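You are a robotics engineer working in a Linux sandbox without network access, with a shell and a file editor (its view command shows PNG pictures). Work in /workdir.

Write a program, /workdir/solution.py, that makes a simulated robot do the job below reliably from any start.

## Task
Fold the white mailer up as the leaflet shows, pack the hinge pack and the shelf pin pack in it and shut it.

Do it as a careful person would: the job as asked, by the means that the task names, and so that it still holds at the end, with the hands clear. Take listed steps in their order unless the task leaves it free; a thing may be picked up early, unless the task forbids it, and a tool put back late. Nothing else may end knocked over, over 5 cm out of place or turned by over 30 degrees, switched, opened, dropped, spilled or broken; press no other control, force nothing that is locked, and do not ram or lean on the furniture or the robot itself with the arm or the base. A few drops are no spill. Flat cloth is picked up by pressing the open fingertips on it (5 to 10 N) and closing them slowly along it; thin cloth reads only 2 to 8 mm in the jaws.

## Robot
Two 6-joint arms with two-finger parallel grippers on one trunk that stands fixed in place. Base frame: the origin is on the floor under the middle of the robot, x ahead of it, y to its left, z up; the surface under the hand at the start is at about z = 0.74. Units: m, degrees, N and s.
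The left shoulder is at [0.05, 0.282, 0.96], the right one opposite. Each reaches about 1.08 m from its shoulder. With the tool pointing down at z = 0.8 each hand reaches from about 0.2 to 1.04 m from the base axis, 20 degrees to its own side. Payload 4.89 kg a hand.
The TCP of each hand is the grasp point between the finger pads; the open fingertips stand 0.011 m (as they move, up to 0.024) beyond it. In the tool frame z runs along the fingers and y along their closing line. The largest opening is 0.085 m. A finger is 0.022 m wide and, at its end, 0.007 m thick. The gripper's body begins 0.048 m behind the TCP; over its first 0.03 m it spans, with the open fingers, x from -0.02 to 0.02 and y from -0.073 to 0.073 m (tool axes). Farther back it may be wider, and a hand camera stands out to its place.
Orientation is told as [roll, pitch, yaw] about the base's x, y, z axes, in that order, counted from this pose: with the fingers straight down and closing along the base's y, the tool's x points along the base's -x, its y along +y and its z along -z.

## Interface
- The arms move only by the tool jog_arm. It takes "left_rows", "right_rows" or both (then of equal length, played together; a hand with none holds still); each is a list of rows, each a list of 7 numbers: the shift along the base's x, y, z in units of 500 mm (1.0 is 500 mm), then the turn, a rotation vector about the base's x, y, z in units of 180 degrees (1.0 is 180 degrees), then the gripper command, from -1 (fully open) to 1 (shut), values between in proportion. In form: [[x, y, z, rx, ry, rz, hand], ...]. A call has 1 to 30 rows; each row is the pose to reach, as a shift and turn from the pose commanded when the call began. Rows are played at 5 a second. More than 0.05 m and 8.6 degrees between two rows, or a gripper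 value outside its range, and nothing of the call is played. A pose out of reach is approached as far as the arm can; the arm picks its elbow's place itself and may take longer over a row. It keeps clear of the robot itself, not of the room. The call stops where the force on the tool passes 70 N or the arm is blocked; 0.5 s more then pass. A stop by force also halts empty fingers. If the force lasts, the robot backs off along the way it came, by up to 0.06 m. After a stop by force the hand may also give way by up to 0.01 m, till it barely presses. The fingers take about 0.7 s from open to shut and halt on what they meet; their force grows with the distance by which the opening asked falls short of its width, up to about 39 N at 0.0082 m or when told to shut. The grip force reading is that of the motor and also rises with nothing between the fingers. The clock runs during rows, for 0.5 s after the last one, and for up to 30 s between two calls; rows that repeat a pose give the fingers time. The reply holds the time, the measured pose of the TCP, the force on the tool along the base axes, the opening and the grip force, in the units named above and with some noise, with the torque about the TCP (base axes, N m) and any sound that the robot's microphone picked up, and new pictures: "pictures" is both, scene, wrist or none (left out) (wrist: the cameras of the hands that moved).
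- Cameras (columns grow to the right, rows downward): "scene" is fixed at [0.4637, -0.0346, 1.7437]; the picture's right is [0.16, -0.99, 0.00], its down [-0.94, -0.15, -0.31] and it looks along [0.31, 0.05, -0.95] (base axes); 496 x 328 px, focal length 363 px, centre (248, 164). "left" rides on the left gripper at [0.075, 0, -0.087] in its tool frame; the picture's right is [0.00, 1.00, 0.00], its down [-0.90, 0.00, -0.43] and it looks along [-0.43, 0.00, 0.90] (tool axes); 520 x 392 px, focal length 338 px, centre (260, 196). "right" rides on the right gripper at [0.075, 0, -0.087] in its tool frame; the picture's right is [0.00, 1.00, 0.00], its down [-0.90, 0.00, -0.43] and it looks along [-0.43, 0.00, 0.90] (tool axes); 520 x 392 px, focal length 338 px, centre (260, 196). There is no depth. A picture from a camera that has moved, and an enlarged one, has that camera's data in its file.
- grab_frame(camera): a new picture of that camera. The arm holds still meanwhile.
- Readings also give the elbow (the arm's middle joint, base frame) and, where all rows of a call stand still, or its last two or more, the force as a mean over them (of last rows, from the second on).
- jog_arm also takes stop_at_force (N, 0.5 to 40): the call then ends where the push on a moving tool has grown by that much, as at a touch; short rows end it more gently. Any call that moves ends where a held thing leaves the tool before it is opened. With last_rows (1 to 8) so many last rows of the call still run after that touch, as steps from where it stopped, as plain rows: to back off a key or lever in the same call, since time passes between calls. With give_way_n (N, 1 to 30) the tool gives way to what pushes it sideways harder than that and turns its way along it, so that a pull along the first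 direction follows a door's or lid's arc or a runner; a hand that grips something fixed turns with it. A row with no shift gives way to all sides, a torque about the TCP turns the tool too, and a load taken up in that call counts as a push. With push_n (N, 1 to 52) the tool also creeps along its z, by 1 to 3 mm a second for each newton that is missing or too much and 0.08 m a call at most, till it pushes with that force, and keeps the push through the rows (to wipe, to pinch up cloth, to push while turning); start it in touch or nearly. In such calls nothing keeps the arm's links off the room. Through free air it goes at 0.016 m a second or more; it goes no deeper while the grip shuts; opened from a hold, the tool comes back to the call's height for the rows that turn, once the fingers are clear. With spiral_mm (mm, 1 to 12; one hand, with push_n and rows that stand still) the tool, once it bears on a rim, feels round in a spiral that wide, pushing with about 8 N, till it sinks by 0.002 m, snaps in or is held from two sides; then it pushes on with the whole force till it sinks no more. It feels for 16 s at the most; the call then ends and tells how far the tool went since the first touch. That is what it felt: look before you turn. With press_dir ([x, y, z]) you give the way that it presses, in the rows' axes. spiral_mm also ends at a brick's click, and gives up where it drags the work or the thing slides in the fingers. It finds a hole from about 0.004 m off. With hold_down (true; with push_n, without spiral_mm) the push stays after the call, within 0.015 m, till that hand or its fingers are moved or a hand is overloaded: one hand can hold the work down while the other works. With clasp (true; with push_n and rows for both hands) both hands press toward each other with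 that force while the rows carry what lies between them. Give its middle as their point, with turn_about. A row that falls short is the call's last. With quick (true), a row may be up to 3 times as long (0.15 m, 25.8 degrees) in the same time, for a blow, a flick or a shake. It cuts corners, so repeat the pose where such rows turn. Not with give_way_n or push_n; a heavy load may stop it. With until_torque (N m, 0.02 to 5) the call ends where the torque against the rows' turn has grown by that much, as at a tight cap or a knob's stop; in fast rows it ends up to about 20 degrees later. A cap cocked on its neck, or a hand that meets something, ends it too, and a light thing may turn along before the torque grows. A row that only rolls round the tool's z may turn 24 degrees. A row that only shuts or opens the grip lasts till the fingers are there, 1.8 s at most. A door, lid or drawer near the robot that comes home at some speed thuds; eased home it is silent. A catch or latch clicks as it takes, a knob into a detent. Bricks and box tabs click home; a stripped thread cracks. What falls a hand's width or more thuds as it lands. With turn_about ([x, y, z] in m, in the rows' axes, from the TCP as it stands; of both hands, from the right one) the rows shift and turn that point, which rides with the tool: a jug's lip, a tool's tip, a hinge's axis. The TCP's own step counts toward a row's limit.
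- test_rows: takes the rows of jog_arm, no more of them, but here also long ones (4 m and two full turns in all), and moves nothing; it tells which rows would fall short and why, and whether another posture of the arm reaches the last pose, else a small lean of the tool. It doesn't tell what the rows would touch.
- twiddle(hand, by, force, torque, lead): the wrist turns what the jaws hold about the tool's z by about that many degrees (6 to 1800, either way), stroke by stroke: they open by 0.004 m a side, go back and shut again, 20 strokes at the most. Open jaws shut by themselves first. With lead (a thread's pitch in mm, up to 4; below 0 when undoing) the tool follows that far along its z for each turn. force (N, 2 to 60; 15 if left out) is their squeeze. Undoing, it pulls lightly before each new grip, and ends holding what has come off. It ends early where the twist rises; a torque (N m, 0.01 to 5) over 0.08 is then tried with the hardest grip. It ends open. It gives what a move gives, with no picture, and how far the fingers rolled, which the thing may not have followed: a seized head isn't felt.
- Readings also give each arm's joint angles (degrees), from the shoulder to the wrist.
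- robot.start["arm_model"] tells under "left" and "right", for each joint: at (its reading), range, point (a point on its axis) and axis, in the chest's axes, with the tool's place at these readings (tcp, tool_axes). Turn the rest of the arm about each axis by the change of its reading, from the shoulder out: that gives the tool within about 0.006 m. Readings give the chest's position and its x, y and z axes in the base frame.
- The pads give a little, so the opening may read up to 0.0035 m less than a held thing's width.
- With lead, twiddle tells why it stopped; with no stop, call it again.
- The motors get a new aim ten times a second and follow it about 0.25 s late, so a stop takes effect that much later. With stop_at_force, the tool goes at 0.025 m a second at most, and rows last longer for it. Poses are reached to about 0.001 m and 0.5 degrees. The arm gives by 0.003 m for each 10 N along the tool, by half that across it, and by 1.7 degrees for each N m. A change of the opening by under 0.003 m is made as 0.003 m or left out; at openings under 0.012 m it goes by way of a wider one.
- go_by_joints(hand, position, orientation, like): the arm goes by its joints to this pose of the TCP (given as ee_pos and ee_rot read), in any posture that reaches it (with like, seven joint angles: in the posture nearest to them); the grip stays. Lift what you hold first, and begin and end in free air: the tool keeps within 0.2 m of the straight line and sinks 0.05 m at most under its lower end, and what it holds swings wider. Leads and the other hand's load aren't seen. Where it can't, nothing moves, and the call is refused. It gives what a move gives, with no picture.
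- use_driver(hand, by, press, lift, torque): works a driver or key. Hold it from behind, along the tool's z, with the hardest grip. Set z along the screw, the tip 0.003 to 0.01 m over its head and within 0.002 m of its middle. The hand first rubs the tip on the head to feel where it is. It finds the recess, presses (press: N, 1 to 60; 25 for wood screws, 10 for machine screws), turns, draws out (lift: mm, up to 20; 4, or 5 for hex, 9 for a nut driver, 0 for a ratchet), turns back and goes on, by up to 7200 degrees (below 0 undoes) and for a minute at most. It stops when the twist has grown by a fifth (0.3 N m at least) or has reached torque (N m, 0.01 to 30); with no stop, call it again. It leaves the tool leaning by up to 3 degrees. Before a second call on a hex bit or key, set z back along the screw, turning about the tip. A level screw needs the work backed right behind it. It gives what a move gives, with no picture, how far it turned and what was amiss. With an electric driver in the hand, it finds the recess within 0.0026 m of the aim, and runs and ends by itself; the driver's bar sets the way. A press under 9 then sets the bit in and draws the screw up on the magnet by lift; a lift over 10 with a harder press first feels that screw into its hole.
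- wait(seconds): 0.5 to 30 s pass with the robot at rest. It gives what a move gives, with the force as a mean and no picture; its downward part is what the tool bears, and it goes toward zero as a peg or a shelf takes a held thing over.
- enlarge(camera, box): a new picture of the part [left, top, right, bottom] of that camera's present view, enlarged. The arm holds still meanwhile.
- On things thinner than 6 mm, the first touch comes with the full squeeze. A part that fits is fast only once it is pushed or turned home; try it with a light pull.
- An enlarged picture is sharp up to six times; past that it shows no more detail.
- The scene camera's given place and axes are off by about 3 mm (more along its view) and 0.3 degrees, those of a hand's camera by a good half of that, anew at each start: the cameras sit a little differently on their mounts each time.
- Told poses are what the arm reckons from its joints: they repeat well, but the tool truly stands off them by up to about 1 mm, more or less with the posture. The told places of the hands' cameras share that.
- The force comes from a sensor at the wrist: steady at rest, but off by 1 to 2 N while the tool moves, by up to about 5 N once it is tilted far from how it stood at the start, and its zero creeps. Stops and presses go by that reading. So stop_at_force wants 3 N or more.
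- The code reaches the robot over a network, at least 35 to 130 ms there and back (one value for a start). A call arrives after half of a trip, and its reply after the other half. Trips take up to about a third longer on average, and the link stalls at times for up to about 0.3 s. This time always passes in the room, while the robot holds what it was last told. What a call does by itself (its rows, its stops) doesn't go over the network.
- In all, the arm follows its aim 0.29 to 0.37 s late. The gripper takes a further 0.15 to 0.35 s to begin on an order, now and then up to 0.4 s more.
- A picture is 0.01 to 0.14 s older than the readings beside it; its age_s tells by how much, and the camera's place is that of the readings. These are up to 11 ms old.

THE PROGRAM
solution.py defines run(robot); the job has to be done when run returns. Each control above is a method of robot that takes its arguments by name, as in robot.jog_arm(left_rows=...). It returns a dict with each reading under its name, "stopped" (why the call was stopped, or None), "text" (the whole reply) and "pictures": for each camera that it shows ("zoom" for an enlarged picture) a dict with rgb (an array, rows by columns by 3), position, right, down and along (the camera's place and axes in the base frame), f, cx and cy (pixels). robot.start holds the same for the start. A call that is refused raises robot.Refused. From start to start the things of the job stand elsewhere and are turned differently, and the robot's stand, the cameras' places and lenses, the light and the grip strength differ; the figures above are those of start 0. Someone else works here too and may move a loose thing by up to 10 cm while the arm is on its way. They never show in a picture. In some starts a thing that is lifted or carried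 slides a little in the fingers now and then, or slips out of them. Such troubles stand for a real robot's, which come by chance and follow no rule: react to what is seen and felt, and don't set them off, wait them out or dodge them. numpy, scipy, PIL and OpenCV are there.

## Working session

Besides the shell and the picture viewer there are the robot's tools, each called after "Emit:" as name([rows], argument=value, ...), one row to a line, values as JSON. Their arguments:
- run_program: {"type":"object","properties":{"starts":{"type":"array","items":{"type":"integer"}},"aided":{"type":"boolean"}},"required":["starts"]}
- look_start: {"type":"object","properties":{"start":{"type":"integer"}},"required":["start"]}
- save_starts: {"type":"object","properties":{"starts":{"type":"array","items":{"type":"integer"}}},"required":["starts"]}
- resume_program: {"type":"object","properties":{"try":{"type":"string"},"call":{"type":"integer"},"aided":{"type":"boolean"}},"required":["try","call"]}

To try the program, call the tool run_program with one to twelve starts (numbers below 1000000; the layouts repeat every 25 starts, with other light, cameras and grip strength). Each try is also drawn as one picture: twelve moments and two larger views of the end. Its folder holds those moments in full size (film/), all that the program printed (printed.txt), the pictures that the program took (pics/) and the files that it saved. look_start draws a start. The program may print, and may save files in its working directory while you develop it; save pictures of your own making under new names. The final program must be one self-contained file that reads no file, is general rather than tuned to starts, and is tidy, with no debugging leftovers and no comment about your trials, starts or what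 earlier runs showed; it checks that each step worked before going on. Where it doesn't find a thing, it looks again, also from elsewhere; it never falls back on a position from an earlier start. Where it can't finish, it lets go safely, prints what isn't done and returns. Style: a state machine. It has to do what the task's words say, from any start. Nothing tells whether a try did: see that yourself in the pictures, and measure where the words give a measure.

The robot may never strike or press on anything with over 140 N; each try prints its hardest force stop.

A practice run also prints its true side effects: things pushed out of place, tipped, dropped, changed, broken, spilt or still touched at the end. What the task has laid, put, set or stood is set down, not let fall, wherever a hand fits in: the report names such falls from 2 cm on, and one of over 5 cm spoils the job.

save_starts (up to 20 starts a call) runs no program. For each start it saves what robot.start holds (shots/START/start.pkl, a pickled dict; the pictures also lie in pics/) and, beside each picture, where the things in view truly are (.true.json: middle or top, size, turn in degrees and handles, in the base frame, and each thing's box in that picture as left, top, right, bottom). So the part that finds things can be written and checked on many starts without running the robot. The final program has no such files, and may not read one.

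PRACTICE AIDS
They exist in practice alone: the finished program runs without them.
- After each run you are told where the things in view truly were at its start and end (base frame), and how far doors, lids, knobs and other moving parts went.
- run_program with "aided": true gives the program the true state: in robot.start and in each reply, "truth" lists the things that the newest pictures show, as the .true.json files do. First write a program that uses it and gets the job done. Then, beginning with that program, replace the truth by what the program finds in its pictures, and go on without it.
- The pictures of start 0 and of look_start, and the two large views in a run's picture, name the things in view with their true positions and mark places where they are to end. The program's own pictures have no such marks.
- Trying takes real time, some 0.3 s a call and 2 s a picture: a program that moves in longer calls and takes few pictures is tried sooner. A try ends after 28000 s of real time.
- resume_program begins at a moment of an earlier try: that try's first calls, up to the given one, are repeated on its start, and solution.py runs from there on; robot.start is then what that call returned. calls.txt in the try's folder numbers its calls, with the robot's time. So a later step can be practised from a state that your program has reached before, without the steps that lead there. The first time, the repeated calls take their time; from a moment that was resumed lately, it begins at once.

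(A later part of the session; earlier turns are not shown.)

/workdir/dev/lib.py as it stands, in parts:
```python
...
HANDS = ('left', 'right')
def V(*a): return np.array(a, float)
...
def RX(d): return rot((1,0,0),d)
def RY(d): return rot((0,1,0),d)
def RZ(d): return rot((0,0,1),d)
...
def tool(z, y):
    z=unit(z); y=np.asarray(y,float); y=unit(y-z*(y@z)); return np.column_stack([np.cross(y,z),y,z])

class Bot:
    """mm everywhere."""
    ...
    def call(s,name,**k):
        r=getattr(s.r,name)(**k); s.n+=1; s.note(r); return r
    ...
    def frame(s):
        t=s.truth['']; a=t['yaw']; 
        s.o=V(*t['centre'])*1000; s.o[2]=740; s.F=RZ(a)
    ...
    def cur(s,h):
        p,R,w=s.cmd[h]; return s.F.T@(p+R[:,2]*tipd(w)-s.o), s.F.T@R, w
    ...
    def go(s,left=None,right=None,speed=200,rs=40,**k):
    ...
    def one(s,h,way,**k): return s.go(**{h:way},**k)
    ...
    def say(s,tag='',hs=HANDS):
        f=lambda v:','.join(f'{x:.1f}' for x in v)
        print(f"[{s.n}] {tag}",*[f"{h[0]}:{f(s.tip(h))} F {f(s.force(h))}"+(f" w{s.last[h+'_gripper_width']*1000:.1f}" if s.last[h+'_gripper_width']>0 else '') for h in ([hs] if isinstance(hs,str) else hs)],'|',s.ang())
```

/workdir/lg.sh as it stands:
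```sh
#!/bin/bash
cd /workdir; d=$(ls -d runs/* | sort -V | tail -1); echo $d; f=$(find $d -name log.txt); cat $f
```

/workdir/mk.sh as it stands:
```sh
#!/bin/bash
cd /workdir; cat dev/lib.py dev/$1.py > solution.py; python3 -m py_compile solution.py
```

Emit:
resume_program(try="runs/008_start13", call=17, aided=true)

```text
start 13: the program ran to its end; ended at 168 s after 58 calls; force stops 0; side effects: mailer is still touched; picture: runs/009_start13/film.png
truly, at the start (base frame, m): white mailer middle [0.737, 0.029, 0.741], turned -81.0 degrees; hinge pack middle [0.849, 0.255, 0.749], turned 135.0 degrees; white mailer inside top [0.741, 0.03, 0.743], turned -81.0 degrees; shelf pin pack middle [0.965, -0.186, 0.749], turned 160.0 degrees
truly, at the end (base frame, m): white mailer middle [0.741, 0.029, 0.741], turned -80.0 degrees; hinge pack middle [0.849, 0.255, 0.749], turned 135.0 degrees; white mailer inside top [0.745, 0.029, 0.743], turned -80.0 degrees; shelf pin pack middle [0.965, -0.186, 0.749], turned 160.0 degrees; white mailer left outer wall middle [0.72, 0.152, 0.742], turned to 0.2 degrees (shut 90.0, open 0.0); white mailer right front ear middle [0.685, -0.1, 0.742], turned to -0.0 degrees (shut 90.0, open 0.0); white mailer front wall middle [0.664, 0.016, 0.742], turned to 0.0 degrees (shut 90.0, open 0.0); white mailer back wall middle [0.818, 0.042, 0.741], turned to 0.1 degrees (shut 90.0, open 0.0); white mailer left front ear middle [0.646, 0.131, 0.742], turned to 0.0 degrees (shut 90.0, open 0.0); white mailer right outer wall middle [0.762, -0.095, 0.742], turned to 0.0 degrees (shut 90.0, open 0.0); white mailer right wall top middle [0.767, -0.124, 0.742], turned to -0.0 degrees (shut 90.0, open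 0.0); white mailer left lid wing middle [0.876, 0.159, 0.742], turned to 0.0 degrees (shut 90.0, open 0.0); white mailer lid middle [0.893, 0.055, 0.742], turned to -0.0 degrees (shut 90.0, open 0.0); white mailer right inner wall middle [0.772, -0.153, 0.742], turned to -0.0 degrees (shut 90.0, open 0.0); white mailer right back ear middle [0.836, -0.074, 0.742], turned to 0.0 degrees (shut 90.0, open 0.0); white mailer tuck flap middle [0.965, 0.067, 0.742], turned to -0.0 degrees (shut 90.0, open 0.0)
truly, parts that move: white mailer left outer wall turns from 90 (shut) to 0 (open) degrees: -0 at the start, -0 to 0.2 on the way, 0.2 at the end; white mailer right front ear turns from 90 (shut) to 0 (open) degrees: -0 at the start, -0 to -0 on the way, -0 at the end; white mailer left back ear turns from 90 (shut) to 0 (open) degrees: 0 at the start, 0 to 0.1 on the way, 0.1 at the end; white mailer front wall turns from 90 (shut) to 0 (open) degrees: 0 at the start, 0 to 5.1 on the way, 0 at the end; white mailer left wall top turns from 90 (shut) to 0 (open) degrees: -0 at the start, -0 to -0 on the way, -0 at the end; white mailer back wall turns from 90 (shut) to 0 (open) degrees: -0 at the start, -0 to 0.1 on the way, 0.1 at the end; white mailer left front ear turns from 90 (shut) to 0 (open) degrees: -0 at the start, -0 to -0 on the way, 0 at the end; white mailer left inner wall turns from 90 (shut) to 0 (open) degrees: 0 at the start, 0 to 0 on the way, -0 at the end
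```

```bash
cd /workdir; ./lg.sh
```

```text
runs/009_start13
[0] start l:-59.3,20.6,3.1 F -2.1,-3.6,33.3 r:57.8,-114.9,5.9 F 1.2,-5.4,-1.4 | fw=5 @0,0,1 y-80
[1] up r:57.1,-112.8,10.8 F -0.1,-0.1,0.2 |  @0,1,1 y-80
[2] up r:57.0,-107.3,14.7 F 0.3,0.4,-0.3 |  @0,1,1 y-80
[3] up r:57.0,-102.2,18.6 F 0.0,-0.3,-0.2 |  @0,1,1 y-80
[4] at 30 r:60.1,-109.1,15.0 F -0.4,0.3,0.1 |  @0,1,1 y-80
[5] at 40 r:60.0,-103.9,22.4 F 0.2,-0.3,-0.1 |  @0,1,1 y-80
[6] release from 40 r:59.7,-114.8,3.3 F -0.4,1.0,3.7 |  @0,1,1 y-80
[7] 5 s r:59.7,-114.8,3.3 F -0.3,1.0,3.5 |  @0,1,1 y-80
[11] at 50 r:60.0,-97.7,28.9 F 0.3,0.2,-0.4 |  @0,1,1 y-80
[12] at 60 r:60.1,-90.4,34.3 F -0.3,-0.4,0.4 |  @0,1,1 y-80
[13] release from 60 r:59.9,-113.9,3.2 F 1.0,1.0,2.5 |  @0,1,1 y-80
[14] 5 s r:59.9,-113.9,3.2 F 0.9,0.9,2.5 |  @0,1,1 y-80
[21] at 80 r:59.9,-73.0,40.4 F -0.1,-0.7,0.4 |  @0,1,1 y-80
[22] at 90 r:60.0,-63.9,41.1 F -0.1,-0.7,0.0 |  @0,1,1 y-80
[23] release from 90 r:60.2,-112.6,6.8 F -0.2,0.3,0.1 |  @0,1,1 y-80
[24] 5 s r:60.0,-112.8,6.3 F -0.1,0.5,0.3 |  @0,1,1 y-80
[32] at 100 r:60.7,-56.7,43.3 F 0.1,0.1,0.2 |  @0,1,1 y-80
[33] at 110 r:60.1,-49.7,41.4 F 1.1,0.2,0.8 |  @0,1,1 y-80
[34] release from 110 r:59.7,-103.9,22.4 F 0.1,0.9,-0.6 |  @0,1,1 y-80
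[35] 5 s r:59.8,-103.9,22.4 F -0.1,0.7,-0.4 |  @0,1,1 y-80
[43] at 120 r:60.3,-43.4,38.8 F 0.9,-0.3,0.6 |  @0,1,1 y-80
[44] at 130 r:59.9,-37.0,34.8 F 0.8,-0.2,0.1 |  @0,1,1 y-80
[45] release from 130 r:59.7,-90.6,33.6 F -0.8,0.0,0.0 |  @0,1,1 y-80
[46] 5 s r:59.7,-90.5,33.6 F -0.5,0.3,0.3 |  @0,1,1 y-80
[54] at 140 r:59.7,-31.9,29.2 F 0.1,-0.1,0.3 |  @0,1,1 y-80
[55] at 150 r:60.2,-27.6,23.3 F -0.6,0.0,-0.5 |  @0,1,1 y-80
[56] release from 150 r:60.1,-73.5,40.1 F -0.0,1.0,-0.1 |  @0,1,1 y-80
[57] 5 s r:60.1,-73.6,40.2 F 0.0,0.6,0.0 |  @0,1,1 y-80
[58] 30 s l:-59.2,21.0,2.8 F -0.6,-1.9,34.8 r:60.1,-73.6,40.2 F -0.0,0.9,0.0 |  @0,1,1 y-80
```

```bash
cd /workdir; cat > dev/e5.py <<'E'
def run(robot):
    b=Bot(robot); b.frame()
    D=V(0,0,-1)
    Rd=tool(D,(-1,0,0))   # camera toward the robot
    b.go(left=[((0,0,150),Rd,85),((0,0,12),Rd,85)])
    b.one('left',[((0,0,-5),)],speed=15,stop_at_force=4)
    p=b.cur('left')[0]; b.one('left',[(p+V(0,0,-3),),(None,),(None,)]); b.say('press')
    z=b.cur('left')[0][2]
    b.F=RZ(-90); b.o=V(658,29,740)
    b.one('left',[((0,0,z),Rd),(None,),(None,)],speed=60); b.say('dragged')
    b.one('left',[((0,0,30),)]); b.say('up')
    b.frame()
    Rl=RY(-20)@Rd
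    b.go(left=[((-60,20,15),Rl,0)],right=[((60,-125,150),Rd,0),((60,-125,-12),Rd,0)])
    b.one('left',[((-60,20,-5),Rl,0)],speed=15,stop_at_force=4)
    b.one('left',[(None,)]*6,push_n=25,hold_down=True,press_dir=[0,0,-1]); b.say('hold')
    Rr=RX(45)@Rd
    b.one('right',[((60,-125,-22),Rr)]); b.one('right',[((60,-85,-22),Rr)]); b.say('under')
    for z in (-18,-16,-14,-12,-10,-8,-4,0,4,8,12):
        b.one('right',[((60,-85,z),),(None,),(None,),(None,),(None,)]); b.say('z','right')
    b.one('right',[((60,-85,-18),),(None,),(None,),(None,),(None,)],speed=40); b.say('release','right')
E
./mk.sh e5
```

```text
(no output)
```

Emit:
run_program(starts=[13], aided=true)

```text
start 13: the program ran to its end; ended at 45 s after 22 calls; force stops 1, the hardest at 70 N; side effects: brown bench is still touched; mailer is still touched; mailer front is still touched; picture: runs/010_start13/film.png
truly, at the start (base frame, m): white mailer middle [0.737, 0.029, 0.741], turned -81.0 degrees; hinge pack middle [0.849, 0.255, 0.749], turned 135.0 degrees; white mailer inside top [0.741, 0.03, 0.743], turned -81.0 degrees; shelf pin pack middle [0.965, -0.186, 0.749], turned 160.0 degrees
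truly, at the end (base frame, m): white mailer middle [0.7, 0.027, 0.749], turned -78.0 degrees; hinge pack middle [0.849, 0.255, 0.749], turned 135.0 degrees; white mailer inside top [0.704, 0.028, 0.75], turned -78.0 degrees; shelf pin pack middle [0.965, -0.186, 0.749], turned 160.0 degrees; white mailer front wall middle [0.624, 0.011, 0.757], turned to 9.6 degrees (shut 90.0, open 0.0); white mailer left outer wall middle [0.673, 0.149, 0.744], turned to 3.2 degrees (shut 90.0, open 0.0); white mailer right front ear middle [0.651, -0.103, 0.763], turned to 0.0 degrees (shut 90.0, open 0.0); white mailer back wall middle [0.776, 0.044, 0.747], turned to 2.6 degrees (shut 90.0, open 0.0); white mailer left front ear middle [0.6, 0.125, 0.751], turned to 0.0 degrees (shut 90.0, open 0.0); white mailer left lid wing middle [0.828, 0.164, 0.742], turned to 2.4 degrees (shut 90.0, open 0.0); white mailer right outer wall middle [0.727, -0.095, 0.756], turned to 0.1 degrees (shut 90.0, open 0.0); white mailer lid middle [0.851, 0.06, 0.747], turned to 0.2 degrees (shut 90.0, open 0.0); white mailer right wall top middle [0.733, -0.124, 0.758], turned to -0.0 degrees (shut 90.0, open 0.0); white mailer right inner wall middle [0.739, -0.152, 0.759], turned to -0.0 degrees (shut 90.0, open 0.0); white mailer right back ear middle [0.8, -0.071, 0.753], turned to 0.0 degrees (shut 90.0, open 0.0); white mailer tuck flap middle [0.922, 0.076, 0.747], turned to 0.0 degrees (shut 90.0, open 0.0)
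truly, parts that move: white mailer back wall turns from 90 (shut) to 0 (open) degrees: -0 at the start, -0 to 2.6 on the way, 2.6 at the end; white mailer front wall turns from 90 (shut) to 0 (open) degrees: 0 at the start, 0 to 10.4 on the way, 9.6 at the end; white mailer left outer wall turns from 90 (shut) to 0 (open) degrees: -0 at the start, -0 to 3.8 on the way, 3.2 at the end; white mailer right outer wall turns from 90 (shut) to 0 (open) degrees: -0 at the start, -0 to 0.2 on the way, 0.1 at the end; white mailer left back ear turns from 90 (shut) to 0 (open) degrees: 0 at the start, 0 to 3.6 on the way, 3 at the end; white mailer left front ear turns from 90 (shut) to 0 (open) degrees: -0 at the start, -0 to -0 on the way, 0 at the end; white mailer right back ear turns from 90 (shut) to 0 (open) degrees: 0 at the start, 0 to 0 on the way, 0 at the end; white mailer right front ear turns from 90 (shut) to 0 (open) degrees: -0 at the start, -0 to -0 on the way, 0 at the end
```

```bash
cd /workdir; ./lg.sh
```

```text
runs/010_start13
[3] press l:0.6,0.0,2.9 F -1.1,-1.3,6.5 w85.6 r:569.7,-432.0,272.3 F 0.3,-0.1,0.5 w85.2 |  @0,0,1 y-81
[4] dragged l:-0.1,1.5,3.0 F 0.4,3.0,5.3 w85.6 r:630.3,-258.5,272.2 F 0.2,-0.0,0.4 w85.2 |  @2,31,1 y-85
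[5] up l:-0.5,0.0,29.9 F 0.4,-0.3,-0.3 w85.2 r:630.4,-258.5,272.2 F 0.3,-0.6,-0.2 w85.2 |  @2,31,2 y-85
[8] hold l:-60.3,20.0,3.1 F -2.2,-7.1,26.0 r:59.7,-125.4,-11.3 F 0.4,0.4,0.2 |  @0,0,1 y-85
STOP 10 stopped in row 1 (right hand): the force on the tool passed its limit at 70 N (the readings are from after the stop); the commanded pose is now the measured one
[10] under l:-60.2,20.5,4.0 F -0.1,-1.6,4.6 r:58.5,-102.7,-23.2 F -1.0,-3.7,1.2 |  @0,0,2 y-85
[11] z r:59.4,-102.6,-23.0 F -1.5,-50.8,-5.4 |  @0,0,1 y-85
[12] z r:59.6,-102.6,-23.0 F -1.4,-51.1,-9.7 |  @0,0,1 y-85
[13] z r:59.5,-102.7,-23.0 F -2.1,-51.3,-12.0 |  @0,0,1 y-85
[14] z r:59.6,-102.7,-22.9 F -2.1,-50.6,-16.6 |  @0,0,1 y-85
[15] z r:59.7,-102.7,-22.8 F -2.3,-49.7,-21.2 |  @0,0,1 y-85
[16] z r:59.5,-102.7,-23.0 F -2.9,-49.0,-25.1 |  @0,0,1 y-85
[17] z r:59.8,-102.4,-20.1 F -2.9,-49.3,-28.5 w0.4 |  @0,0,1 y-85
[18] z r:58.8,-102.7,-15.6 F -5.9,-48.3,-21.8 | fw=1 @0,1,2 y-84
[19] z r:59.0,-102.6,-11.2 F -5.5,-47.7,-22.8 | bw=1 fw=2 @0,1,2 y-84 tilt 1
[20] z r:59.1,-102.6,-7.9 F -2.3,-48.1,-29.6 | bw=1 fw=4 low=0 @0,1,3 y-84 tilt 1
[21] z r:61.1,-84.8,11.0 F 1.1,-2.2,-5.0 | bw=3 fw=10 lbe=4 llw=3 low=4 @1,12,10 y-78 tilt 5
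[22] release r:60.8,-85.1,8.4 F 7.9,-11.0,53.1 | bw=3 fw=10 lbe=3 llw=2 low=3 @1,11,9 y-78 tilt 4
```

```bash
cd /workdir; cat > dev/e6.py <<'E'
def run(robot):
    b=Bot(robot); b.frame()
    D=V(0,0,-1)
    Rd=tool(D,(-1,0,0))   # camera toward the robot
    def test(tag,at,R,w,N,d,sp,zt=16):
        b.one('left',[((*at,40),R,w),((*at,zt),R,w),(None,),(None,)])
        b.one('left',[((*at,-8),)],speed=15,stop_at_force=3)
        b.one('left',[(None,)]*6,push_n=N,press_dir=[0,0,-1]); b.say(tag,'left')
        for k in (1,1,-1,-1):
            p=b.cur('left')[0]
            b.one('left',[(p+k*V(*d,0),)],speed=sp,push_n=N,press_dir=[0,0,-1]); b.say('   moved','left')
        p=b.cur('left')[0]; b.one('left',[(p+V(0,0,30),)])
    b.go(left=[((-200,-90,150),Rd,85)])
    test('table closed',(-200,-90),Rd,0,10,(15,0),30)
    test('card open',(0,0),Rd,85,10,(0,15),30)
    test('card open light',(0,0),Rd,85,3,(0,15),30)
    test('card open heavy',(0,0),Rd,85,25,(0,15),30)
    test('card closed',(0,40),Rd,0,10,(0,15),30)
    test('card closed tilt y',(0,40),RX(20)@Rd,0,10,(0,15),30)
    test('card closed tilt x',(0,40),RY(-20)@Rd,0,10,(0,15),30)
    test('card one pad edge',(0,40),RY(-15)@Rd,50,10,(0,15),30,25)
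E
./mk.sh e6
```

```text
(no output)
```

Emit:
run_program(starts=[13], aided=true)

```text
start 13: the program ran to its end; ended at 98 s after 65 calls; force stops 1, the hardest at 70 N; side effects: none; picture: runs/011_start13/film.png
truly, at the start (base frame, m): white mailer middle [0.737, 0.029, 0.741], turned -81.0 degrees; hinge pack middle [0.849, 0.255, 0.749], turned 135.0 degrees; white mailer inside top [0.741, 0.03, 0.743], turned -81.0 degrees; shelf pin pack middle [0.965, -0.186, 0.749], turned 160.0 degrees
truly, at the end (base frame, m): white mailer middle [0.761, 0.004, 0.742], turned -81.0 degrees; hinge pack middle [0.849, 0.255, 0.749], turned 135.0 degrees; white mailer inside top [0.765, 0.005, 0.743], turned -81.0 degrees; shelf pin pack middle [0.965, -0.186, 0.749], turned 160.0 degrees; white mailer back wall middle [0.839, 0.016, 0.742], turned to 0.0 degrees (shut 90.0, open 0.0); white mailer front wall middle [0.684, -0.007, 0.742], turned to 0.6 degrees (shut 90.0, open 0.0); white mailer left front ear middle [0.668, 0.109, 0.742], turned to 0.7 degrees (shut 90.0, open 0.0); white mailer lid middle [0.914, 0.027, 0.742], turned to -0.0 degrees (shut 90.0, open 0.0); white mailer left inner wall middle [0.734, 0.186, 0.742], turned to -0.1 degrees (shut 90.0, open 0.0); white mailer left lid wing middle [0.899, 0.132, 0.742], turned to 0.0 degrees (shut 90.0, open 0.0); white mailer right outer wall middle [0.78, -0.119, 0.742], turned to 0.1 degrees (shut 90.0, open 0.0); white mailer right back ear middle [0.855, -0.1, 0.742], turned to 0.9 degrees (shut 90.0, open 0.0); white mailer right front ear middle [0.703, -0.123, 0.742], turned to 0.5 degrees (shut 90.0, open 0.0); white mailer right wall top middle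 [0.785, -0.149, 0.742], turned to -0.0 degrees (shut 90.0, open 0.0); white mailer right lid wing middle [0.931, -0.077, 0.742], turned to 0.3 degrees (shut 90.0, open 0.0); white mailer tuck flap middle [0.986, 0.038, 0.742], turned to 0.0 degrees (shut 90.0, open 0.0)
truly, parts that move: white mailer left front ear turns from 90 (shut) to 0 (open) degrees: -0 at the start, -0 to 0.8 on the way, 0.7 at the end; white mailer left inner wall turns from 90 (shut) to 0 (open) degrees: 0 at the start, -0.1 to 0 on the way, -0.1 at the end; white mailer left wall top turns from 90 (shut) to 0 (open) degrees: -0 at the start, -0.1 to -0 on the way, -0.1 at the end; white mailer left outer wall turns from 90 (shut) to 0 (open) degrees: -0 at the start, -0 to 0.9 on the way, 0.1 at the end; white mailer left back ear turns from 90 (shut) to 0 (open) degrees: 0 at the start, 0 to 1 on the way, 0.9 at the end; white mailer front wall turns from 90 (shut) to 0 (open) degrees: 0 at the start, 0 to 0.6 on the way, 0.6 at the end; white mailer back wall turns from 90 (shut) to 0 (open) degrees: -0 at the start, -0 to 0.2 on the way, 0 at the end; white mailer left lid wing turns from 90 (shut) to 0 (open) degrees: 0 at the start, 0 to 0 on the way, 0 at the end
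```

```bash
cd /workdir; ./lg.sh
```

```text
runs/011_start13
[4] table closed l:-199.3,-89.8,-0.1 F -1.1,-2.8,9.9 |  @0,0,1 y-81
[5]    moved l:-187.1,-89.2,-0.0 F -5.8,-0.5,9.8 |  @0,0,1 y-81
[6]    moved l:-171.8,-89.3,-0.0 F -5.6,-1.1,9.3 |  @0,0,1 y-81
[7]    moved l:-182.2,-89.4,-0.1 F 6.9,-1.3,11.3 |  @0,0,1 y-81
[8]    moved l:-197.7,-89.6,-0.3 F 5.6,0.0,8.5 |  @0,0,1 y-81
[12] card open l:-1.5,-0.2,2.9 F 0.5,-3.0,10.4 w85.6 |  @0,0,1 y-81
[13]    moved l:-1.4,14.3,2.4 F 0.6,-4.0,8.9 w86.8 |  @0,13,1 y-81
[14]    moved l:-2.0,29.6,1.6 F 0.5,-4.0,8.4 w87.6 |  @-0,25,1 y-81
[15]    moved l:-2.2,17.0,1.3 F -0.1,3.3,6.5 w87.6 |  @0,13,1 y-82
[16]    moved l:-1.9,1.9,0.7 F 0.0,3.9,8.8 w87.6 |  @1,-0,1 y-81
STOP 17 stopped in row 1 (left hand): the held thing left the tool; the commanded pose is now the measured one
[20] card open light l:-0.3,-0.4,2.9 F 0.8,-1.0,2.9 w85.2 |  @0,0,1 y-81
[21]    moved l:-0.2,15.0,2.8 F 0.2,-1.3,2.8 w85.2 |  @-0,6,1 y-82
[22]    moved l:-0.4,29.4,2.8 F 0.4,-2.1,2.7 w85.2 |  @0,13,1 y-82
[23]    moved l:-0.2,15.9,2.9 F 0.2,1.4,2.0 w85.2 |  @-0,6,1 y-82
[24]    moved l:-0.3,-0.1,2.9 F 0.1,1.0,3.5 w85.2 |  @1,-3,1 y-81
[28] card open heavy l:0.8,-0.2,2.5 F -4.8,-7.7,26.6 w85.6 |  @1,-3,1 y-81
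[29]    moved l:1.8,14.6,1.4 F -1.2,-7.3,22.2 w88.0 |  @2,12,1 y-81
[30]    moved l:2.3,29.2,0.4 F 0.0,-10.0,22.4 w88.0 | rbe=0 row=0 @2,26,1 y-81
[31]    moved l:0.2,21.5,-0.2 F 0.2,9.9,23.0 w88.0 | lbe=0 low=1 rbe=1 rfe=0 row=0 @1,19,1 y-81
STOP 32 stopped in row 3 (left hand): the force on the tool passed its limit at 70 N (the readings are from after the stop); the commanded pose is now the measured one
[32]    moved l:1.2,8.1,0.4 F 0.7,-1.8,4.5 w87.6 | fw=1 lbe=1 lfe=1 low=1 rbe=1 rfe=1 @1,6,1 y-82
[36] card closed l:0.2,40.2,2.6 F -1.0,-2.4,9.5 | fw=1 lbe=1 lfe=1 low=1 rbe=1 @1,6,1 y-82
[37]    moved l:0.6,54.5,2.7 F -0.5,-4.7,11.0 | fw=1 lbe=1 lfe=1 low=0 rbe=1 @2,14,1 y-82
[38]    moved l:-0.2,70.1,3.0 F 0.7,-5.1,11.2 | fw=1 lbe=1 lfe=1 rbe=1 @2,24,1 y-82
[39]    moved l:-0.9,57.4,2.8 F 0.5,3.7,8.1 | fw=1 lbe=1 lfe=1 rbe=1 @3,18,1 y-82
[40]    moved l:-0.3,42.2,2.9 F 0.2,3.5,7.5 | fw=1 lbe=1 lfe=1 rbe=1 rfe=1 @3,10,1 y-82
[44] card closed tilt y l:0.0,38.0,6.4 F -1.3,-2.1,9.5 | fw=1 lbe=1 lfe=1 rbe=1 rfe=1 @3,9,1 y-82
[45]    moved l:0.7,52.6,6.2 F 1.4,-5.1,10.2 | fw=1 lbe=1 lfe=1 rbe=1 rfe=1 @4,20,1 y-82
[46]    moved l:0.7,67.4,6.2 F -0.0,-5.2,10.5 | fw=1 lbe=1 lfe=1 rbe=1 rfe=1 @5,33,1 y-82
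[47]    moved l:-0.1,54.8,6.2 F 0.0,2.8,9.8 | fw=1 lbe=1 lfe=1 rbe=1 rfe=1 @5,26,1 y-82
[48]    moved l:0.2,40.4,5.9 F -2.1,0.7,17.4 | fw=1 lbe=1 lfe=1 rbe=1 rfe=1 @6,16,1 y-82
[52] card closed tilt x l:0.0,38.2,3.6 F -0.7,-1.8,9.0 | fw=1 lbe=1 lfe=1 rbe=1 rfe=1 @6,16,1 y-82
[53]    moved l:-0.4,52.2,3.7 F -0.2,-3.6,9.1 | fw=1 lbe=1 lfe=1 rbe=1 rfe=1 @7,25,1 y-82
[54]    moved l:0.1,67.5,3.5 F 0.2,-2.6,8.9 | fw=1 lbe=1 lfe=1 rbe=1 rfe=1 @9,36,1 y-82
[55]    moved l:-1.1,55.0,3.6 F -0.0,4.5,9.7 | fw=1 lbe=1 lfe=1 rbe=1 rfe=1 @9,29,1 y-82
[56]    moved l:-0.9,39.9,3.5 F -1.9,4.5,9.9 | fw=1 lbe=1 lfe=1 rbe=1 rfe=1 @9,21,1 y-82
[60] card one pad edge l:-0.4,38.0,9.1 F -3.1,-1.5,10.0 w50.8 | fw=1 lbe=1 lfe=1 rbe=1 rfe=1 @9,20,1 y-82
[61]    moved l:0.3,52.5,5.9 F -2.3,-3.4,8.1 w51.2 | fw=1 lbe=1 lfe=1 rbe=1 rfe=1 @16,31,1 y-82
[62]    moved l:0.8,67.6,2.1 F -0.2,-1.8,3.8 w52.0 | fw=1 lbe=1 lfe=1 rbe=1 rfe=1 @22,42,1 y-82
[63]    moved l:0.4,53.3,-1.3 F -0.1,1.9,4.1 w52.8 | fw=1 lbe=1 lfe=1 rbe=1 rfe=0 @27,33,1 y-82
[64]    moved l:0.2,39.3,-2.3 F -1.2,3.7,9.0 w53.2 | fw=1 lbe=1 lfe=1 rbe=1 rfe=0 @29,21,1 y-81
```

```bash
cd /workdir; cat > dev/e5.py <<'E'
def run(robot):
    b=Bot(robot); b.frame()
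    D=V(0,0,-1)
    Rd=tool(D,(-1,0,0))   # camera toward the robot
    Rl=RY(-20)@Rd; Rr=RY(20)@Rd
    b.go(left=[((-80,40,150),Rl,0),((-80,40,12),Rl,0)],right=[((80,40,150),Rr,0),((80,40,12),Rr,0)])
    b.go(left=[((-80,40,0),),(None,),(None,)],right=[((80,40,0),),(None,),(None,)],speed=30); b.say('press')
    for k in range(4):
        t=b.truth['']; Fa=RZ(t['yaw']); oa=V(*t['centre'][:2],0.74)*1000
        b.F,b.o=Fa,oa; cur={h:b.cur(h) for h in HANDS}
        b.F=RZ(-90); b.o=V(648,29,740)
        b.go(**{h:[cur[h],(None,),(None,)] for h in HANDS},speed=40); b.say('dragged')
    b.go(**{h:[(b.cur(h)[0]+V(0,0,40),)] for h in HANDS}); b.say('up')
    b.frame()
    assert b.o[0]<652
    b.go(left=[((-60,0,15),Rl,0)],right=[((60,-125,100),Rd,0),((60,-125,-12),Rd,0)])
    b.one('left',[((-60,0,-5),Rl,0)],speed=15,stop_at_force=4)
    b.one('left',[(None,)]*6,push_n=25,hold_down=True,press_dir=[0,0,-1]); b.say('hold')
    Rr=RX(45)@Rd
    b.one('right',[((60,-125,-22),Rr)]); b.one('right',[((60,-90,-22),Rr)],stop_at_force=8); b.say('under')
    for z in (-18,-16,-14,-12,-10,-8,-4,0,4,8,12):
        b.one('right',[((60,-90,z),),(None,),(None,),(None,),(None,)]); b.say('z','right')
    b.one('right',[((60,-90,-18),),(None,),(None,),(None,),(None,)],speed=40); b.say('release','right')
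E
./mk.sh e5
```

```text
(no output)
```

Emit:
run_program(starts=[13], aided=true)

```text
start 13: the program ran to its end; ended at 47 s after 24 calls; force stops 0; side effects: mailer is still touched; picture: runs/012_start13/film.png
truly, at the start (base frame, m): white mailer middle [0.737, 0.029, 0.741], turned -81.0 degrees; hinge pack middle [0.849, 0.255, 0.749], turned 135.0 degrees; white mailer inside top [0.741, 0.03, 0.743], turned -81.0 degrees; shelf pin pack middle [0.965, -0.186, 0.749], turned 160.0 degrees
truly, at the end (base frame, m): white mailer middle [0.653, 0.029, 0.741], turned -88.0 degrees; hinge pack middle [0.849, 0.255, 0.749], turned 135.0 degrees; white mailer inside top [0.657, 0.029, 0.743], turned -88.0 degrees; shelf pin pack middle [0.965, -0.186, 0.749], turned 160.0 degrees; white mailer left outer wall middle [0.649, 0.154, 0.742], turned to 0.7 degrees (shut 90.0, open 0.0); white mailer front wall middle [0.576, 0.026, 0.748], turned to 13.7 degrees (shut 90.0, open 0.0); white mailer right front ear middle [0.581, -0.091, 0.747], turned to 0.0 degrees (shut 90.0, open 0.0); white mailer left front ear middle [0.573, 0.143, 0.747], turned to 0.0 degrees (shut 90.0, open 0.0); white mailer left back ear middle [0.725, 0.148, 0.742], turned to 0.6 degrees (shut 90.0, open 0.0); white mailer back wall middle [0.731, 0.031, 0.742], turned to 0.0 degrees (shut 90.0, open 0.0); white mailer right outer wall middle [0.657, -0.096, 0.742], turned to 0.2 degrees (shut 90.0, open 0.0); white mailer right wall top middle [0.658, -0.126, 0.742], turned to -0.0 degrees (shut 90.0, open 0.0); white mailer left lid wing middle [0.804, 0.14, 0.742], turned to 0.2 degrees (shut 90.0, open 0.0); white mailer right inner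 wall middle [0.659, -0.155, 0.742], turned to -0.0 degrees (shut 90.0, open 0.0); white mailer lid middle [0.807, 0.034, 0.742], turned to -0.0 degrees (shut 90.0, open 0.0); white mailer right back ear middle [0.734, -0.086, 0.742], turned to 0.1 degrees (shut 90.0, open 0.0)
truly, parts that move: white mailer right back ear turns from 90 (shut) to 0 (open) degrees: 0 at the start, 0 to 0.1 on the way, 0.1 at the end; white mailer left back ear turns from 90 (shut) to 0 (open) degrees: 0 at the start, 0 to 0.6 on the way, 0.6 at the end; white mailer left outer wall turns from 90 (shut) to 0 (open) degrees: -0 at the start, -0 to 0.8 on the way, 0.7 at the end; white mailer right outer wall turns from 90 (shut) to 0 (open) degrees: -0 at the start, -0 to 0.4 on the way, 0.2 at the end; white mailer left wall top turns from 90 (shut) to 0 (open) degrees: -0 at the start, -0 to -0 on the way, -0 at the end; white mailer right wall top turns from 90 (shut) to 0 (open) degrees: -0 at the start, -0 to -0 on the way, -0 at the end; white mailer back wall turns from 90 (shut) to 0 (open) degrees: -0 at the start, -0 to -0 on the way, 0 at the end; white mailer left inner wall turns from 90 (shut) to 0 (open) degrees: 0 at the start, 0 to 0 on the way, -0 at the end
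```

```bash
cd /workdir; ./lg.sh
```

```text
runs/012_start13
[2] press l:-80.1,39.8,3.4 F -1.2,-1.9,8.2 r:79.8,40.4,4.2 F -0.5,-1.5,7.8 |  @0,0,1 y-81
[3] dragged l:-79.8,40.3,3.3 F -1.3,0.6,9.9 r:80.3,42.4,3.9 F 0.8,4.4,7.0 |  @4,31,1 y-84
[4] dragged l:-82.3,17.9,3.8 F -0.8,-1.5,9.7 r:77.5,3.7,4.0 F -0.3,4.3,6.6 | fw=1 low=1 @2,14,1 y-87
[5] dragged l:-84.4,8.9,3.7 F -1.8,1.3,9.5 r:74.7,-14.7,4.1 F 2.1,3.6,7.4 | fw=1 lbe=1 low=1 @0,5,1 y-88
[6] dragged l:-84.2,7.0,3.5 F -2.4,2.6,9.8 r:73.8,-22.1,4.0 F 1.5,3.9,7.4 | fw=1 lbe=1 low=1 @0,2,1 y-89
[7] up l:-83.3,6.0,39.9 F -0.6,-0.3,0.4 r:72.7,-24.7,40.4 F -0.3,0.0,-0.7 | fw=1 lbe=1 low=1 @0,1,2 y-89
[10] hold l:-60.0,-0.0,3.0 F -1.6,-6.1,24.0 r:60.3,-125.6,-11.7 F -0.7,-0.7,0.0 | fw=1 lbe=1 low=1 @0,0,1 y-89
[12] under l:-59.7,1.2,3.0 F -1.0,-3.7,24.4 r:60.6,-91.7,-22.0 F 1.8,-4.6,-1.1 | fw=3 lbe=1 low=1 @0,2,1 y-89
[13] z r:60.5,-91.3,-18.7 F 1.9,-2.8,-3.5 | fw=7 lbe=1 low=1 @0,2,1 y-89
[14] z r:60.7,-90.7,-16.3 F -0.5,-1.7,-4.9 | fw=10 lbe=1 low=1 @0,2,1 y-89
[15] z r:60.0,-91.1,-14.5 F 0.8,-2.2,-4.1 | fw=11 lbe=1 low=1 @0,3,1 y-89
[16] z r:60.0,-91.0,-12.3 F 0.6,-2.5,-5.1 | fw=13 lbe=1 low=1 @0,3,1 y-89
[17] z r:60.3,-90.9,-10.6 F -0.4,-2.3,-5.8 | fw=14 lbe=1 low=1 @0,3,1 y-88
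[18] z r:60.8,-91.1,-8.8 F -0.6,-2.3,-5.7 | fw=15 lbe=1 low=1 @0,3,1 y-88
[19] z r:60.2,-90.9,-4.3 F 1.6,-2.2,-5.8 | fw=19 lbe=1 low=1 @0,3,1 y-88
[20] z r:60.0,-90.9,-0.2 F -0.0,-2.4,-5.3 | fw=22 lbe=1 low=1 @0,3,1 y-88
[21] z r:60.5,-90.5,3.3 F -0.3,-2.2,-6.3 | fw=26 lbe=1 low=1 @0,4,1 y-88
[22] z r:60.5,-91.4,8.6 F 1.0,-1.7,-5.2 | fw=29 lbe=1 low=1 @0,4,1 y-88
[23] z r:60.6,-91.4,12.4 F -0.7,-1.3,-5.2 | fw=32 lbe=1 low=1 @0,4,1 y-88
[24] release r:60.1,-90.3,-17.6 F 0.1,-0.2,-0.8 | fw=14 lbe=1 low=1 @0,4,1 y-88
```

```bash
cd /workdir; cat > dev/e4.py <<'E'
def run(robot):
    b=Bot(robot); b.frame()
    D=V(0,0,-1)
    Rd=tool(D,(-1,0,0))
    b.say('start')
    b.one('right',[((50,-88,18),),((50,-80,30),)],speed=40); b.say('x','right')
    b.one('right',[((50,-110,30),),((50,-110,25),Rd)],speed=100); b.say('x','right')
    b.call('wait',seconds=5); b.say('5 s','right')
    def at(th):
        t=np.radians(th)
        if th<=90: return (50,-51.5-53*np.cos(t)-1.4*np.sin(t)-11,max(2,53*np.sin(t)-12))
        r=42
        return (50,-51.5-r*np.cos(t)-1.4*np.sin(t)-11,1.4+r*np.sin(t)-1.4*np.cos(t))
    prev=50
    for top in (90,110,130):
        for th in range(prev,top+1,10):
            b.one('right',[(at(th),),(None,),(None,),(None,)],speed=60)
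            if th>top-15: b.say(f'at {th}','right')
        b.call('wait',seconds=10); b.say('held 10 s','right')
        back=max(top-50,10)
        b.one('right',[(at(th),) for th in range(top,back-1,-10)],speed=60); b.say(f'release from {top}','right')
        b.call('wait',seconds=5); b.say('5 s','right')
        prev=back+10
    for i in range(3):
        b.call('wait',seconds=30); b.say('30 s')
E
./mk.sh e4
```

```text
(no output)
```

Emit:
resume_program(try="runs/012_start13", call=23, aided=true)

```text
start 13: the program ran to its end; ended at 228 s after 34 calls; force stops 0; side effects: mailer is still touched; picture: runs/013_start13/film.png
truly, at the start (base frame, m): white mailer middle [0.737, 0.029, 0.741], turned -81.0 degrees; hinge pack middle [0.849, 0.255, 0.749], turned 135.0 degrees; white mailer inside top [0.741, 0.03, 0.743], turned -81.0 degrees; shelf pin pack middle [0.965, -0.186, 0.749], turned 160.0 degrees
truly, at the end (base frame, m): white mailer middle [0.654, 0.029, 0.741], turned -87.0 degrees; hinge pack middle [0.849, 0.255, 0.749], turned 135.0 degrees; white mailer inside top [0.658, 0.029, 0.743], turned -87.0 degrees; shelf pin pack middle [0.965, -0.186, 0.749], turned 160.0 degrees; white mailer left outer wall middle [0.648, 0.154, 0.742], turned to 0.8 degrees (shut 90.0, open 0.0); white mailer front wall middle [0.578, 0.025, 0.751], turned to 21.3 degrees (shut 90.0, open 0.0); white mailer right front ear middle [0.584, -0.092, 0.751], turned to -0.0 degrees (shut 90.0, open 0.0); white mailer left front ear middle [0.574, 0.143, 0.751], turned to 0.0 degrees (shut 90.0, open 0.0); white mailer left back ear middle [0.725, 0.149, 0.742], turned to 0.9 degrees (shut 90.0, open 0.0); white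 mailer back wall middle [0.732, 0.032, 0.742], turned to 0.0 degrees (shut 90.0, open 0.0); white mailer right outer wall middle [0.66, -0.096, 0.742], turned to 0.2 degrees (shut 90.0, open 0.0); white mailer right wall top middle [0.661, -0.126, 0.742], turned to -0.0 degrees (shut 90.0, open 0.0); white mailer left lid wing middle [0.804, 0.142, 0.742], turned to 0.7 degrees (shut 90.0, open 0.0); white mailer right inner wall middle [0.662, -0.155, 0.742], turned to -0.0 degrees (shut 90.0, open 0.0); white mailer lid middle [0.808, 0.036, 0.742], turned to -0.1 degrees (shut 90.0, open 0.0); white mailer right back ear middle [0.736, -0.085, 0.742], turned to 0.0 degrees (shut 90.0, open 0.0)
truly, parts that move: white mailer right back ear turns from 90 (shut) to 0 (open) degrees: 0 at the start, 0 to 0.1 on the way, 0 at the end; white mailer left back ear turns from 90 (shut) to 0 (open) degrees: 0 at the start, 0 to 1.1 on the way, 0.9 at the end; white mailer left outer wall turns from 90 (shut) to 0 (open) degrees: -0 at the start, -0 to 1.2 on the way, 0.8 at the end; white mailer right outer wall turns from 90 (shut) to 0 (open) degrees: -0 at the start, -0 to 0.4 on the way, 0.2 at the end; white mailer left wall top turns from 90 (shut) to 0 (open) degrees: -0 at the start, -0 to -0 on the way, -0 at the end; white mailer right wall top turns from 90 (shut) to 0 (open) degrees: -0 at the start, -0 to -0 on the way, -0 at the end; white mailer back wall turns from 90 (shut) to 0 (open) degrees: -0 at the start, -0 to 0.1 on the way, 0 at the end; white mailer left inner wall turns from 90 (shut) to 0 (open) degrees: 0 at the start, 0 to 0 on the way, -0 at the end
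```

```bash
cd /workdir; ./lg.sh
```

```text
runs/013_start13
[0] start l:-59.4,-0.8,3.1 F 0.2,-0.9,24.5 r:58.7,-96.5,12.3 F -0.7,-1.3,-5.2 | fw=32 lbe=1 low=1 @0,0,1 y-88
[1] x r:50.4,-80.6,28.9 F 1.5,-3.7,-6.3 | fw=59 lbe=1 llw=1 low=1 @0,0,2 y-88
[2] x r:50.2,-109.3,25.2 F -0.1,-0.3,0.0 | fw=26 lbe=1 llw=1 low=1 @0,0,1 y-88
[3] 5 s r:50.2,-109.2,25.1 F -0.0,-0.8,-0.1 | fw=26 lbe=1 llw=1 low=1 @0,0,1 y-88
[7] at 80 r:50.1,-72.0,40.2 F -0.1,0.2,-0.6 | fw=26 lbe=1 llw=1 low=1 @0,1,1 y-87
[8] at 90 r:49.8,-63.1,40.8 F -0.7,-0.5,-0.5 | fw=26 lbe=1 llw=1 low=1 @0,1,1 y-87
[9] held 10 s r:49.8,-63.1,40.8 F -0.6,-0.7,-0.5 | fw=26 lbe=1 llw=1 low=1 @0,1,1 y-87
[10] release from 90 r:50.1,-102.5,22.6 F -0.4,0.9,0.4 | fw=21 lbe=1 llw=1 low=1 @0,1,1 y-87
[11] 5 s r:50.2,-102.7,22.4 F -0.6,0.6,0.6 | fw=21 lbe=1 llw=1 low=1 @0,1,1 y-87
[17] at 100 r:50.1,-55.9,43.0 F 0.2,-0.8,-0.4 | fw=21 lbe=1 llw=1 low=1 @0,1,1 y-87
[18] at 110 r:50.5,-48.3,41.2 F 0.1,0.3,-0.1 | fw=21 lbe=1 low=1 @0,1,1 y-87
[19] held 10 s r:50.5,-48.3,41.2 F 0.1,-0.3,0.0 | fw=21 lbe=1 low=1 @0,1,1 y-87
[20] release from 110 r:50.2,-89.1,34.2 F -0.6,0.7,-0.2 | fw=21 lbe=1 llw=1 low=1 @0,1,1 y-87
[21] 5 s r:50.2,-89.0,34.2 F -0.6,0.7,-0.3 | fw=21 lbe=1 llw=1 low=1 @0,1,1 y-87
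[27] at 120 r:50.1,-42.1,38.7 F -0.3,-0.3,0.1 | fw=21 lbe=1 low=1 @0,1,1 y-87
[28] at 130 r:49.9,-35.8,34.3 F 0.0,1.0,0.0 | fw=21 lbe=1 low=1 @0,1,1 y-87
[29] held 10 s r:49.9,-35.8,34.3 F 0.0,0.5,0.3 | fw=21 lbe=1 low=1 @0,1,1 y-87
[30] release from 130 r:49.9,-72.0,41.0 F -0.4,0.8,-0.2 | fw=21 lbe=1 llw=1 low=1 @0,1,1 y-87
[31] 5 s r:49.9,-72.0,40.9 F 0.0,0.8,-0.2 | fw=21 lbe=1 llw=1 low=1 @0,1,1 y-87
[32] 30 s l:-59.7,-0.4,3.1 F -0.1,0.0,24.1 r:49.9,-72.0,40.9 F -0.1,0.8,-0.2 | fw=21 lbe=1 llw=1 low=1 @0,1,1 y-87
[33] 30 s l:-59.7,-0.4,3.1 F -0.2,-0.1,24.0 r:49.9,-72.0,40.9 F 0.3,0.9,0.0 | fw=21 lbe=1 llw=1 low=1 @0,1,1 y-87
[34] 30 s l:-59.7,-0.5,3.1 F -0.0,-0.1,24.2 r:49.9,-72.0,40.9 F 0.1,1.0,-0.4 | fw=21 lbe=1 llw=1 low=1 @0,1,1 y-87
```

```bash
cd /workdir; cat > dev/e4.py <<'E'
def run(robot):
    b=Bot(robot); b.frame()
    D=V(0,0,-1)
    Rd=tool(D,(-1,0,0))
    b.say('start')
    def at(th,tilt):
        # lower leading edge of the fingertip at radius r on the wall's outer face
        t=np.radians(th); r=44; R=RX(tilt)@Rd
        c=V(55,-51.5-r*np.cos(t)-1.4*np.sin(t),1.4+r*np.sin(t)-1.4*np.cos(t))
        return (c+11*R[:,0],R)
    def tl(th): return float(np.interp(th,[30,60,110,180],[58,40,0,0]))
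    b.one('left',[((-60,25,10),),((-60,25,-5),)],speed=20,stop_at_force=4)
    b.one('left',[(None,)]*6,push_n=25,hold_down=True,press_dir=[0,0,-1]); b.say('hold')
    prev=40
    for top in (60,90,120,150,170):
        for th in range(prev,top+1,10):
            b.one('right',[at(th,tl(th)),(None,),(None,),(None,)],speed=60)
            if th>top-15: b.say(f'at {th}','right')
        b.call('wait',seconds=10); b.say('held 10 s','right')
        back=int(top*0.03)*10+(10 if top==60 else 0)
        b.one('right',[at(th,tl(th)) for th in range(top,back-1,-10)],speed=60); b.say(f'release from {top}','right')
        b.call('wait',seconds=5); b.say('5 s','right')
        prev=back+10
    for i in range(3):
        b.call('wait',seconds=30); b.say('30 s')
E
./mk.sh e4
```

```text
(no output)
```

Emit:
resume_program(try="runs/012_start13", call=24, aided=true)

```text
start 13: the program ran to its end; ended at 302 s after 65 calls; force stops 0; side effects: mailer is still touched; picture: runs/014_start13/film.png
truly, at the start (base frame, m): white mailer middle [0.737, 0.029, 0.741], turned -81.0 degrees; hinge pack middle [0.849, 0.255, 0.749], turned 135.0 degrees; white mailer inside top [0.741, 0.03, 0.743], turned -81.0 degrees; shelf pin pack middle [0.965, -0.186, 0.749], turned 160.0 degrees
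truly, at the end (base frame, m): white mailer middle [0.661, 0.03, 0.741], turned -84.0 degrees; hinge pack middle [0.849, 0.255, 0.749], turned 135.0 degrees; white mailer inside top [0.665, 0.03, 0.743], turned -84.0 degrees; shelf pin pack middle [0.965, -0.186, 0.749], turned 160.0 degrees; white mailer left outer wall middle [0.647, 0.154, 0.742], turned to 0.2 degrees (shut 90.0, open 0.0); white mailer left front ear middle [0.594, 0.14, 0.766], turned to -0.6 degrees (shut 90.0, open 0.0); white mailer front wall middle [0.606, 0.024, 0.768], turned to 83.2 degrees (shut 90.0, open 0.0); white mailer left wall top middle [0.644, 0.183, 0.742], turned to -0.0 degrees (shut 90.0, open 0.0); white mailer left back ear middle [0.724, 0.154, 0.742], turned to 0.5 degrees (shut 90.0, open 0.0); white mailer right front ear middle [0.619, -0.093, 0.766], turned to -0.6 degrees (shut 90.0, open 0.0); white mailer back wall middle [0.738, 0.038, 0.742], turned to 0.0 degrees (shut 90.0, open 0.0); white mailer right outer wall middle [0.674, -0.095, 0.742], turned to 0.1 degrees (shut 90.0, open 0.0); white mailer left lid wing middle [0.804, 0.152, 0.742], turned to 0.3 degrees (shut 90.0, open 0.0); white mailer right wall top middle [0.677, -0.124, 0.742], turned to -0.0 degrees (shut 90.0, open 0.0); white mailer lid middle [0.814, 0.046, 0.742], turned to -0.0 degrees (shut 90.0, open 0.0); white mailer right inner wall middle [0.68, -0.153, 0.742], turned to -0.0 degrees (shut 90.0, open 0.0)
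truly, parts that move: white mailer left outer wall turns from 90 (shut) to 0 (open) degrees: 0.7 at the start, 0.2 to 0.7 on the way, 0.2 at the end; white mailer front wall turns from 90 (shut) to 0 (open) degrees: 32 at the start, 13.7 to 139.8 on the way, 83.2 at the end; white mailer right front ear turns from 90 (shut) to 0 (open) degrees: 0 at the start, -10.6 to 0 on the way, -0.6 at the end; white mailer left front ear turns from 90 (shut) to 0 (open) degrees: 0 at the start, -10.6 to 0 on the way, -0.6 at the end; white mailer left wall top turns from 90 (shut) to 0 (open) degrees: -0 at the start, -0 to -0 on the way, -0 at the end; white mailer left back ear turns from 90 (shut) to 0 (open) degrees: 0.6 at the start, 0.5 to 0.6 on the way, 0.5 at the end; white mailer back wall turns from 90 (shut) to 0 (open) degrees: 0 at the start, 0 to 0 on the way, 0 at the end; white mailer right outer wall turns from 90 (shut) to 0 (open) degrees: 0.2 at the start, 0.1 to 0.3 on the way, 0.1 at the end
```

```bash
cd /workdir; ./lg.sh
```

```text
runs/014_start13
[0] start l:-59.4,-0.8,3.1 F 0.4,-0.4,24.4 r:58.3,-95.5,-17.8 F 0.1,-0.2,-0.8 | fw=14 lbe=1 low=1 @0,0,1 y-88
[2] hold l:-59.4,-0.9,2.9 F -1.7,-6.5,25.7 r:58.2,-95.6,-17.6 F 0.1,-0.1,-0.5 | fw=14 lbe=1 low=1 @0,0,1 y-88
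[4] at 50 r:54.9,-88.7,24.9 F 1.5,-2.4,-0.9 | fw=45 lbe=1 low=1 @0,2,2 y-87
[5] at 60 r:55.1,-83.2,30.7 F 1.3,-3.1,-6.9 | fw=55 lbe=1 low=1 @0,3,1 y-87
[6] held 10 s r:55.0,-83.0,31.0 F 0.8,-2.4,-5.0 | fw=54 lbe=1 low=1 @0,3,1 y-87
[7] release from 60 r:55.2,-99.3,5.8 F -0.2,-1.2,-1.8 | fw=30 lbe=1 low=1 @0,3,1 y-87
[8] 5 s r:55.3,-99.2,5.8 F -0.0,-0.9,-1.6 | fw=30 lbe=1 low=1 @0,3,1 y-87
[14] at 80 r:55.0,-71.3,38.6 F -0.2,-4.1,-4.1 | fw=71 lbe=1 low=1 @0,4,1 y-86
[15] at 90 r:54.7,-64.9,41.2 F -0.6,-2.9,-3.0 | fw=80 lbe=1 low=1 @0,5,1 y-86
[16] held 10 s r:55.0,-64.5,41.4 F 0.3,-1.7,-2.4 | fw=79 lbe=1 low=1 @0,5,1 y-86
[17] release from 90 r:54.7,-98.7,6.1 F -0.3,-1.2,-0.3 | fw=45 lbe=1 low=1 @0,5,1 y-86
[18] 5 s r:54.7,-98.7,6.1 F -0.3,-1.3,-0.3 | fw=45 lbe=1 low=1 @0,5,1 y-86
[27] at 110 r:54.4,-49.3,44.9 F -0.8,-3.4,1.4 | fw=99 lbe=1 low=1 @0,5,1 y-86
[28] at 120 r:54.9,-41.6,41.9 F -0.5,-3.0,3.2 | fw=110 lbe=1 low=1 @0,5,1 y-86
[29] held 10 s r:55.0,-41.8,41.6 F 0.6,-2.2,2.7 | fw=110 lbe=0 low=1 @0,6,1 y-86
[30] release from 120 r:54.7,-96.3,13.8 F -0.0,-0.8,-0.9 | fw=64 lbe=0 low=1 @0,5,1 y-86
[31] 5 s r:54.7,-96.2,13.4 F 0.2,-0.9,-1.2 | fw=64 lbe=0 low=1 @0,5,1 y-86
[42] at 140 r:54.4,-30.1,31.9 F 0.3,-2.0,4.0 | fw=131 lbe=0 @0,5,1 y-86
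[43] at 150 r:54.1,-27.0,29.0 F 1.0,-6.8,9.8 | fw=137 lbe=0 lfe=-5 rfe=-5 @0,6,1 y-86
[44] held 10 s r:54.1,-26.4,28.9 F 0.8,-5.1,9.1 | fw=138 lbe=0 lfe=-6 rfe=-6 @0,6,1 y-85
[45] release from 150 r:55.0,-93.0,20.1 F -0.0,-1.1,-0.6 | fw=82 lbe=0 lfe=-1 rfe=-1 @0,6,1 y-85
[46] 5 s r:55.0,-92.9,19.8 F -0.1,-1.2,-0.6 | fw=82 lbe=0 lfe=-1 rfe=-1 @0,6,1 y-85
[58] at 160 r:54.4,-25.0,27.0 F 3.0,-14.8,23.0 | fw=139 lbe=0 lfe=-9 rfe=-9 @0,7,1 y-85
[59] at 170 r:54.2,-24.0,26.7 F 5.4,-21.6,39.6 | fw=140 lbe=0 lfe=-10 rfe=-10 @0,7,1 y-85
[60] held 10 s r:54.2,-22.5,26.8 F 4.5,-17.4,38.3 | fw=140 lbe=0 lfe=-11 rfe=-11 @-1,8,1 y-84
[61] release from 170 r:54.8,-88.5,27.2 F -0.1,-0.6,-1.4 | fw=83 lbe=0 lfe=-1 rfe=-1 @-1,8,1 y-84
[62] 5 s r:54.9,-89.0,26.1 F 0.5,-1.1,-1.0 | fw=83 lbe=0 lfe=-1 rfe=-1 @-1,8,1 y-84
[63] 30 s l:-59.5,2.7,3.2 F -0.8,0.9,26.6 r:54.9,-89.0,26.1 F 0.4,-1.0,-1.2 | fw=83 lbe=0 lfe=-1 rfe=-1 @-1,8,1 y-84
[64] 30 s l:-59.5,2.5,3.2 F -0.9,0.5,26.7 r:54.9,-89.0,26.1 F 0.3,-0.8,-1.4 | fw=83 lbe=0 lfe=-1 rfe=-1 @-1,8,1 y-84
[65] 30 s l:-59.4,2.4,3.2 F -0.8,0.2,26.6 r:54.9,-89.0,26.1 F 0.4,-0.9,-1.2 | fw=83 lbe=0 lfe=-1 rfe=-1 @-1,8,1 y-84
```

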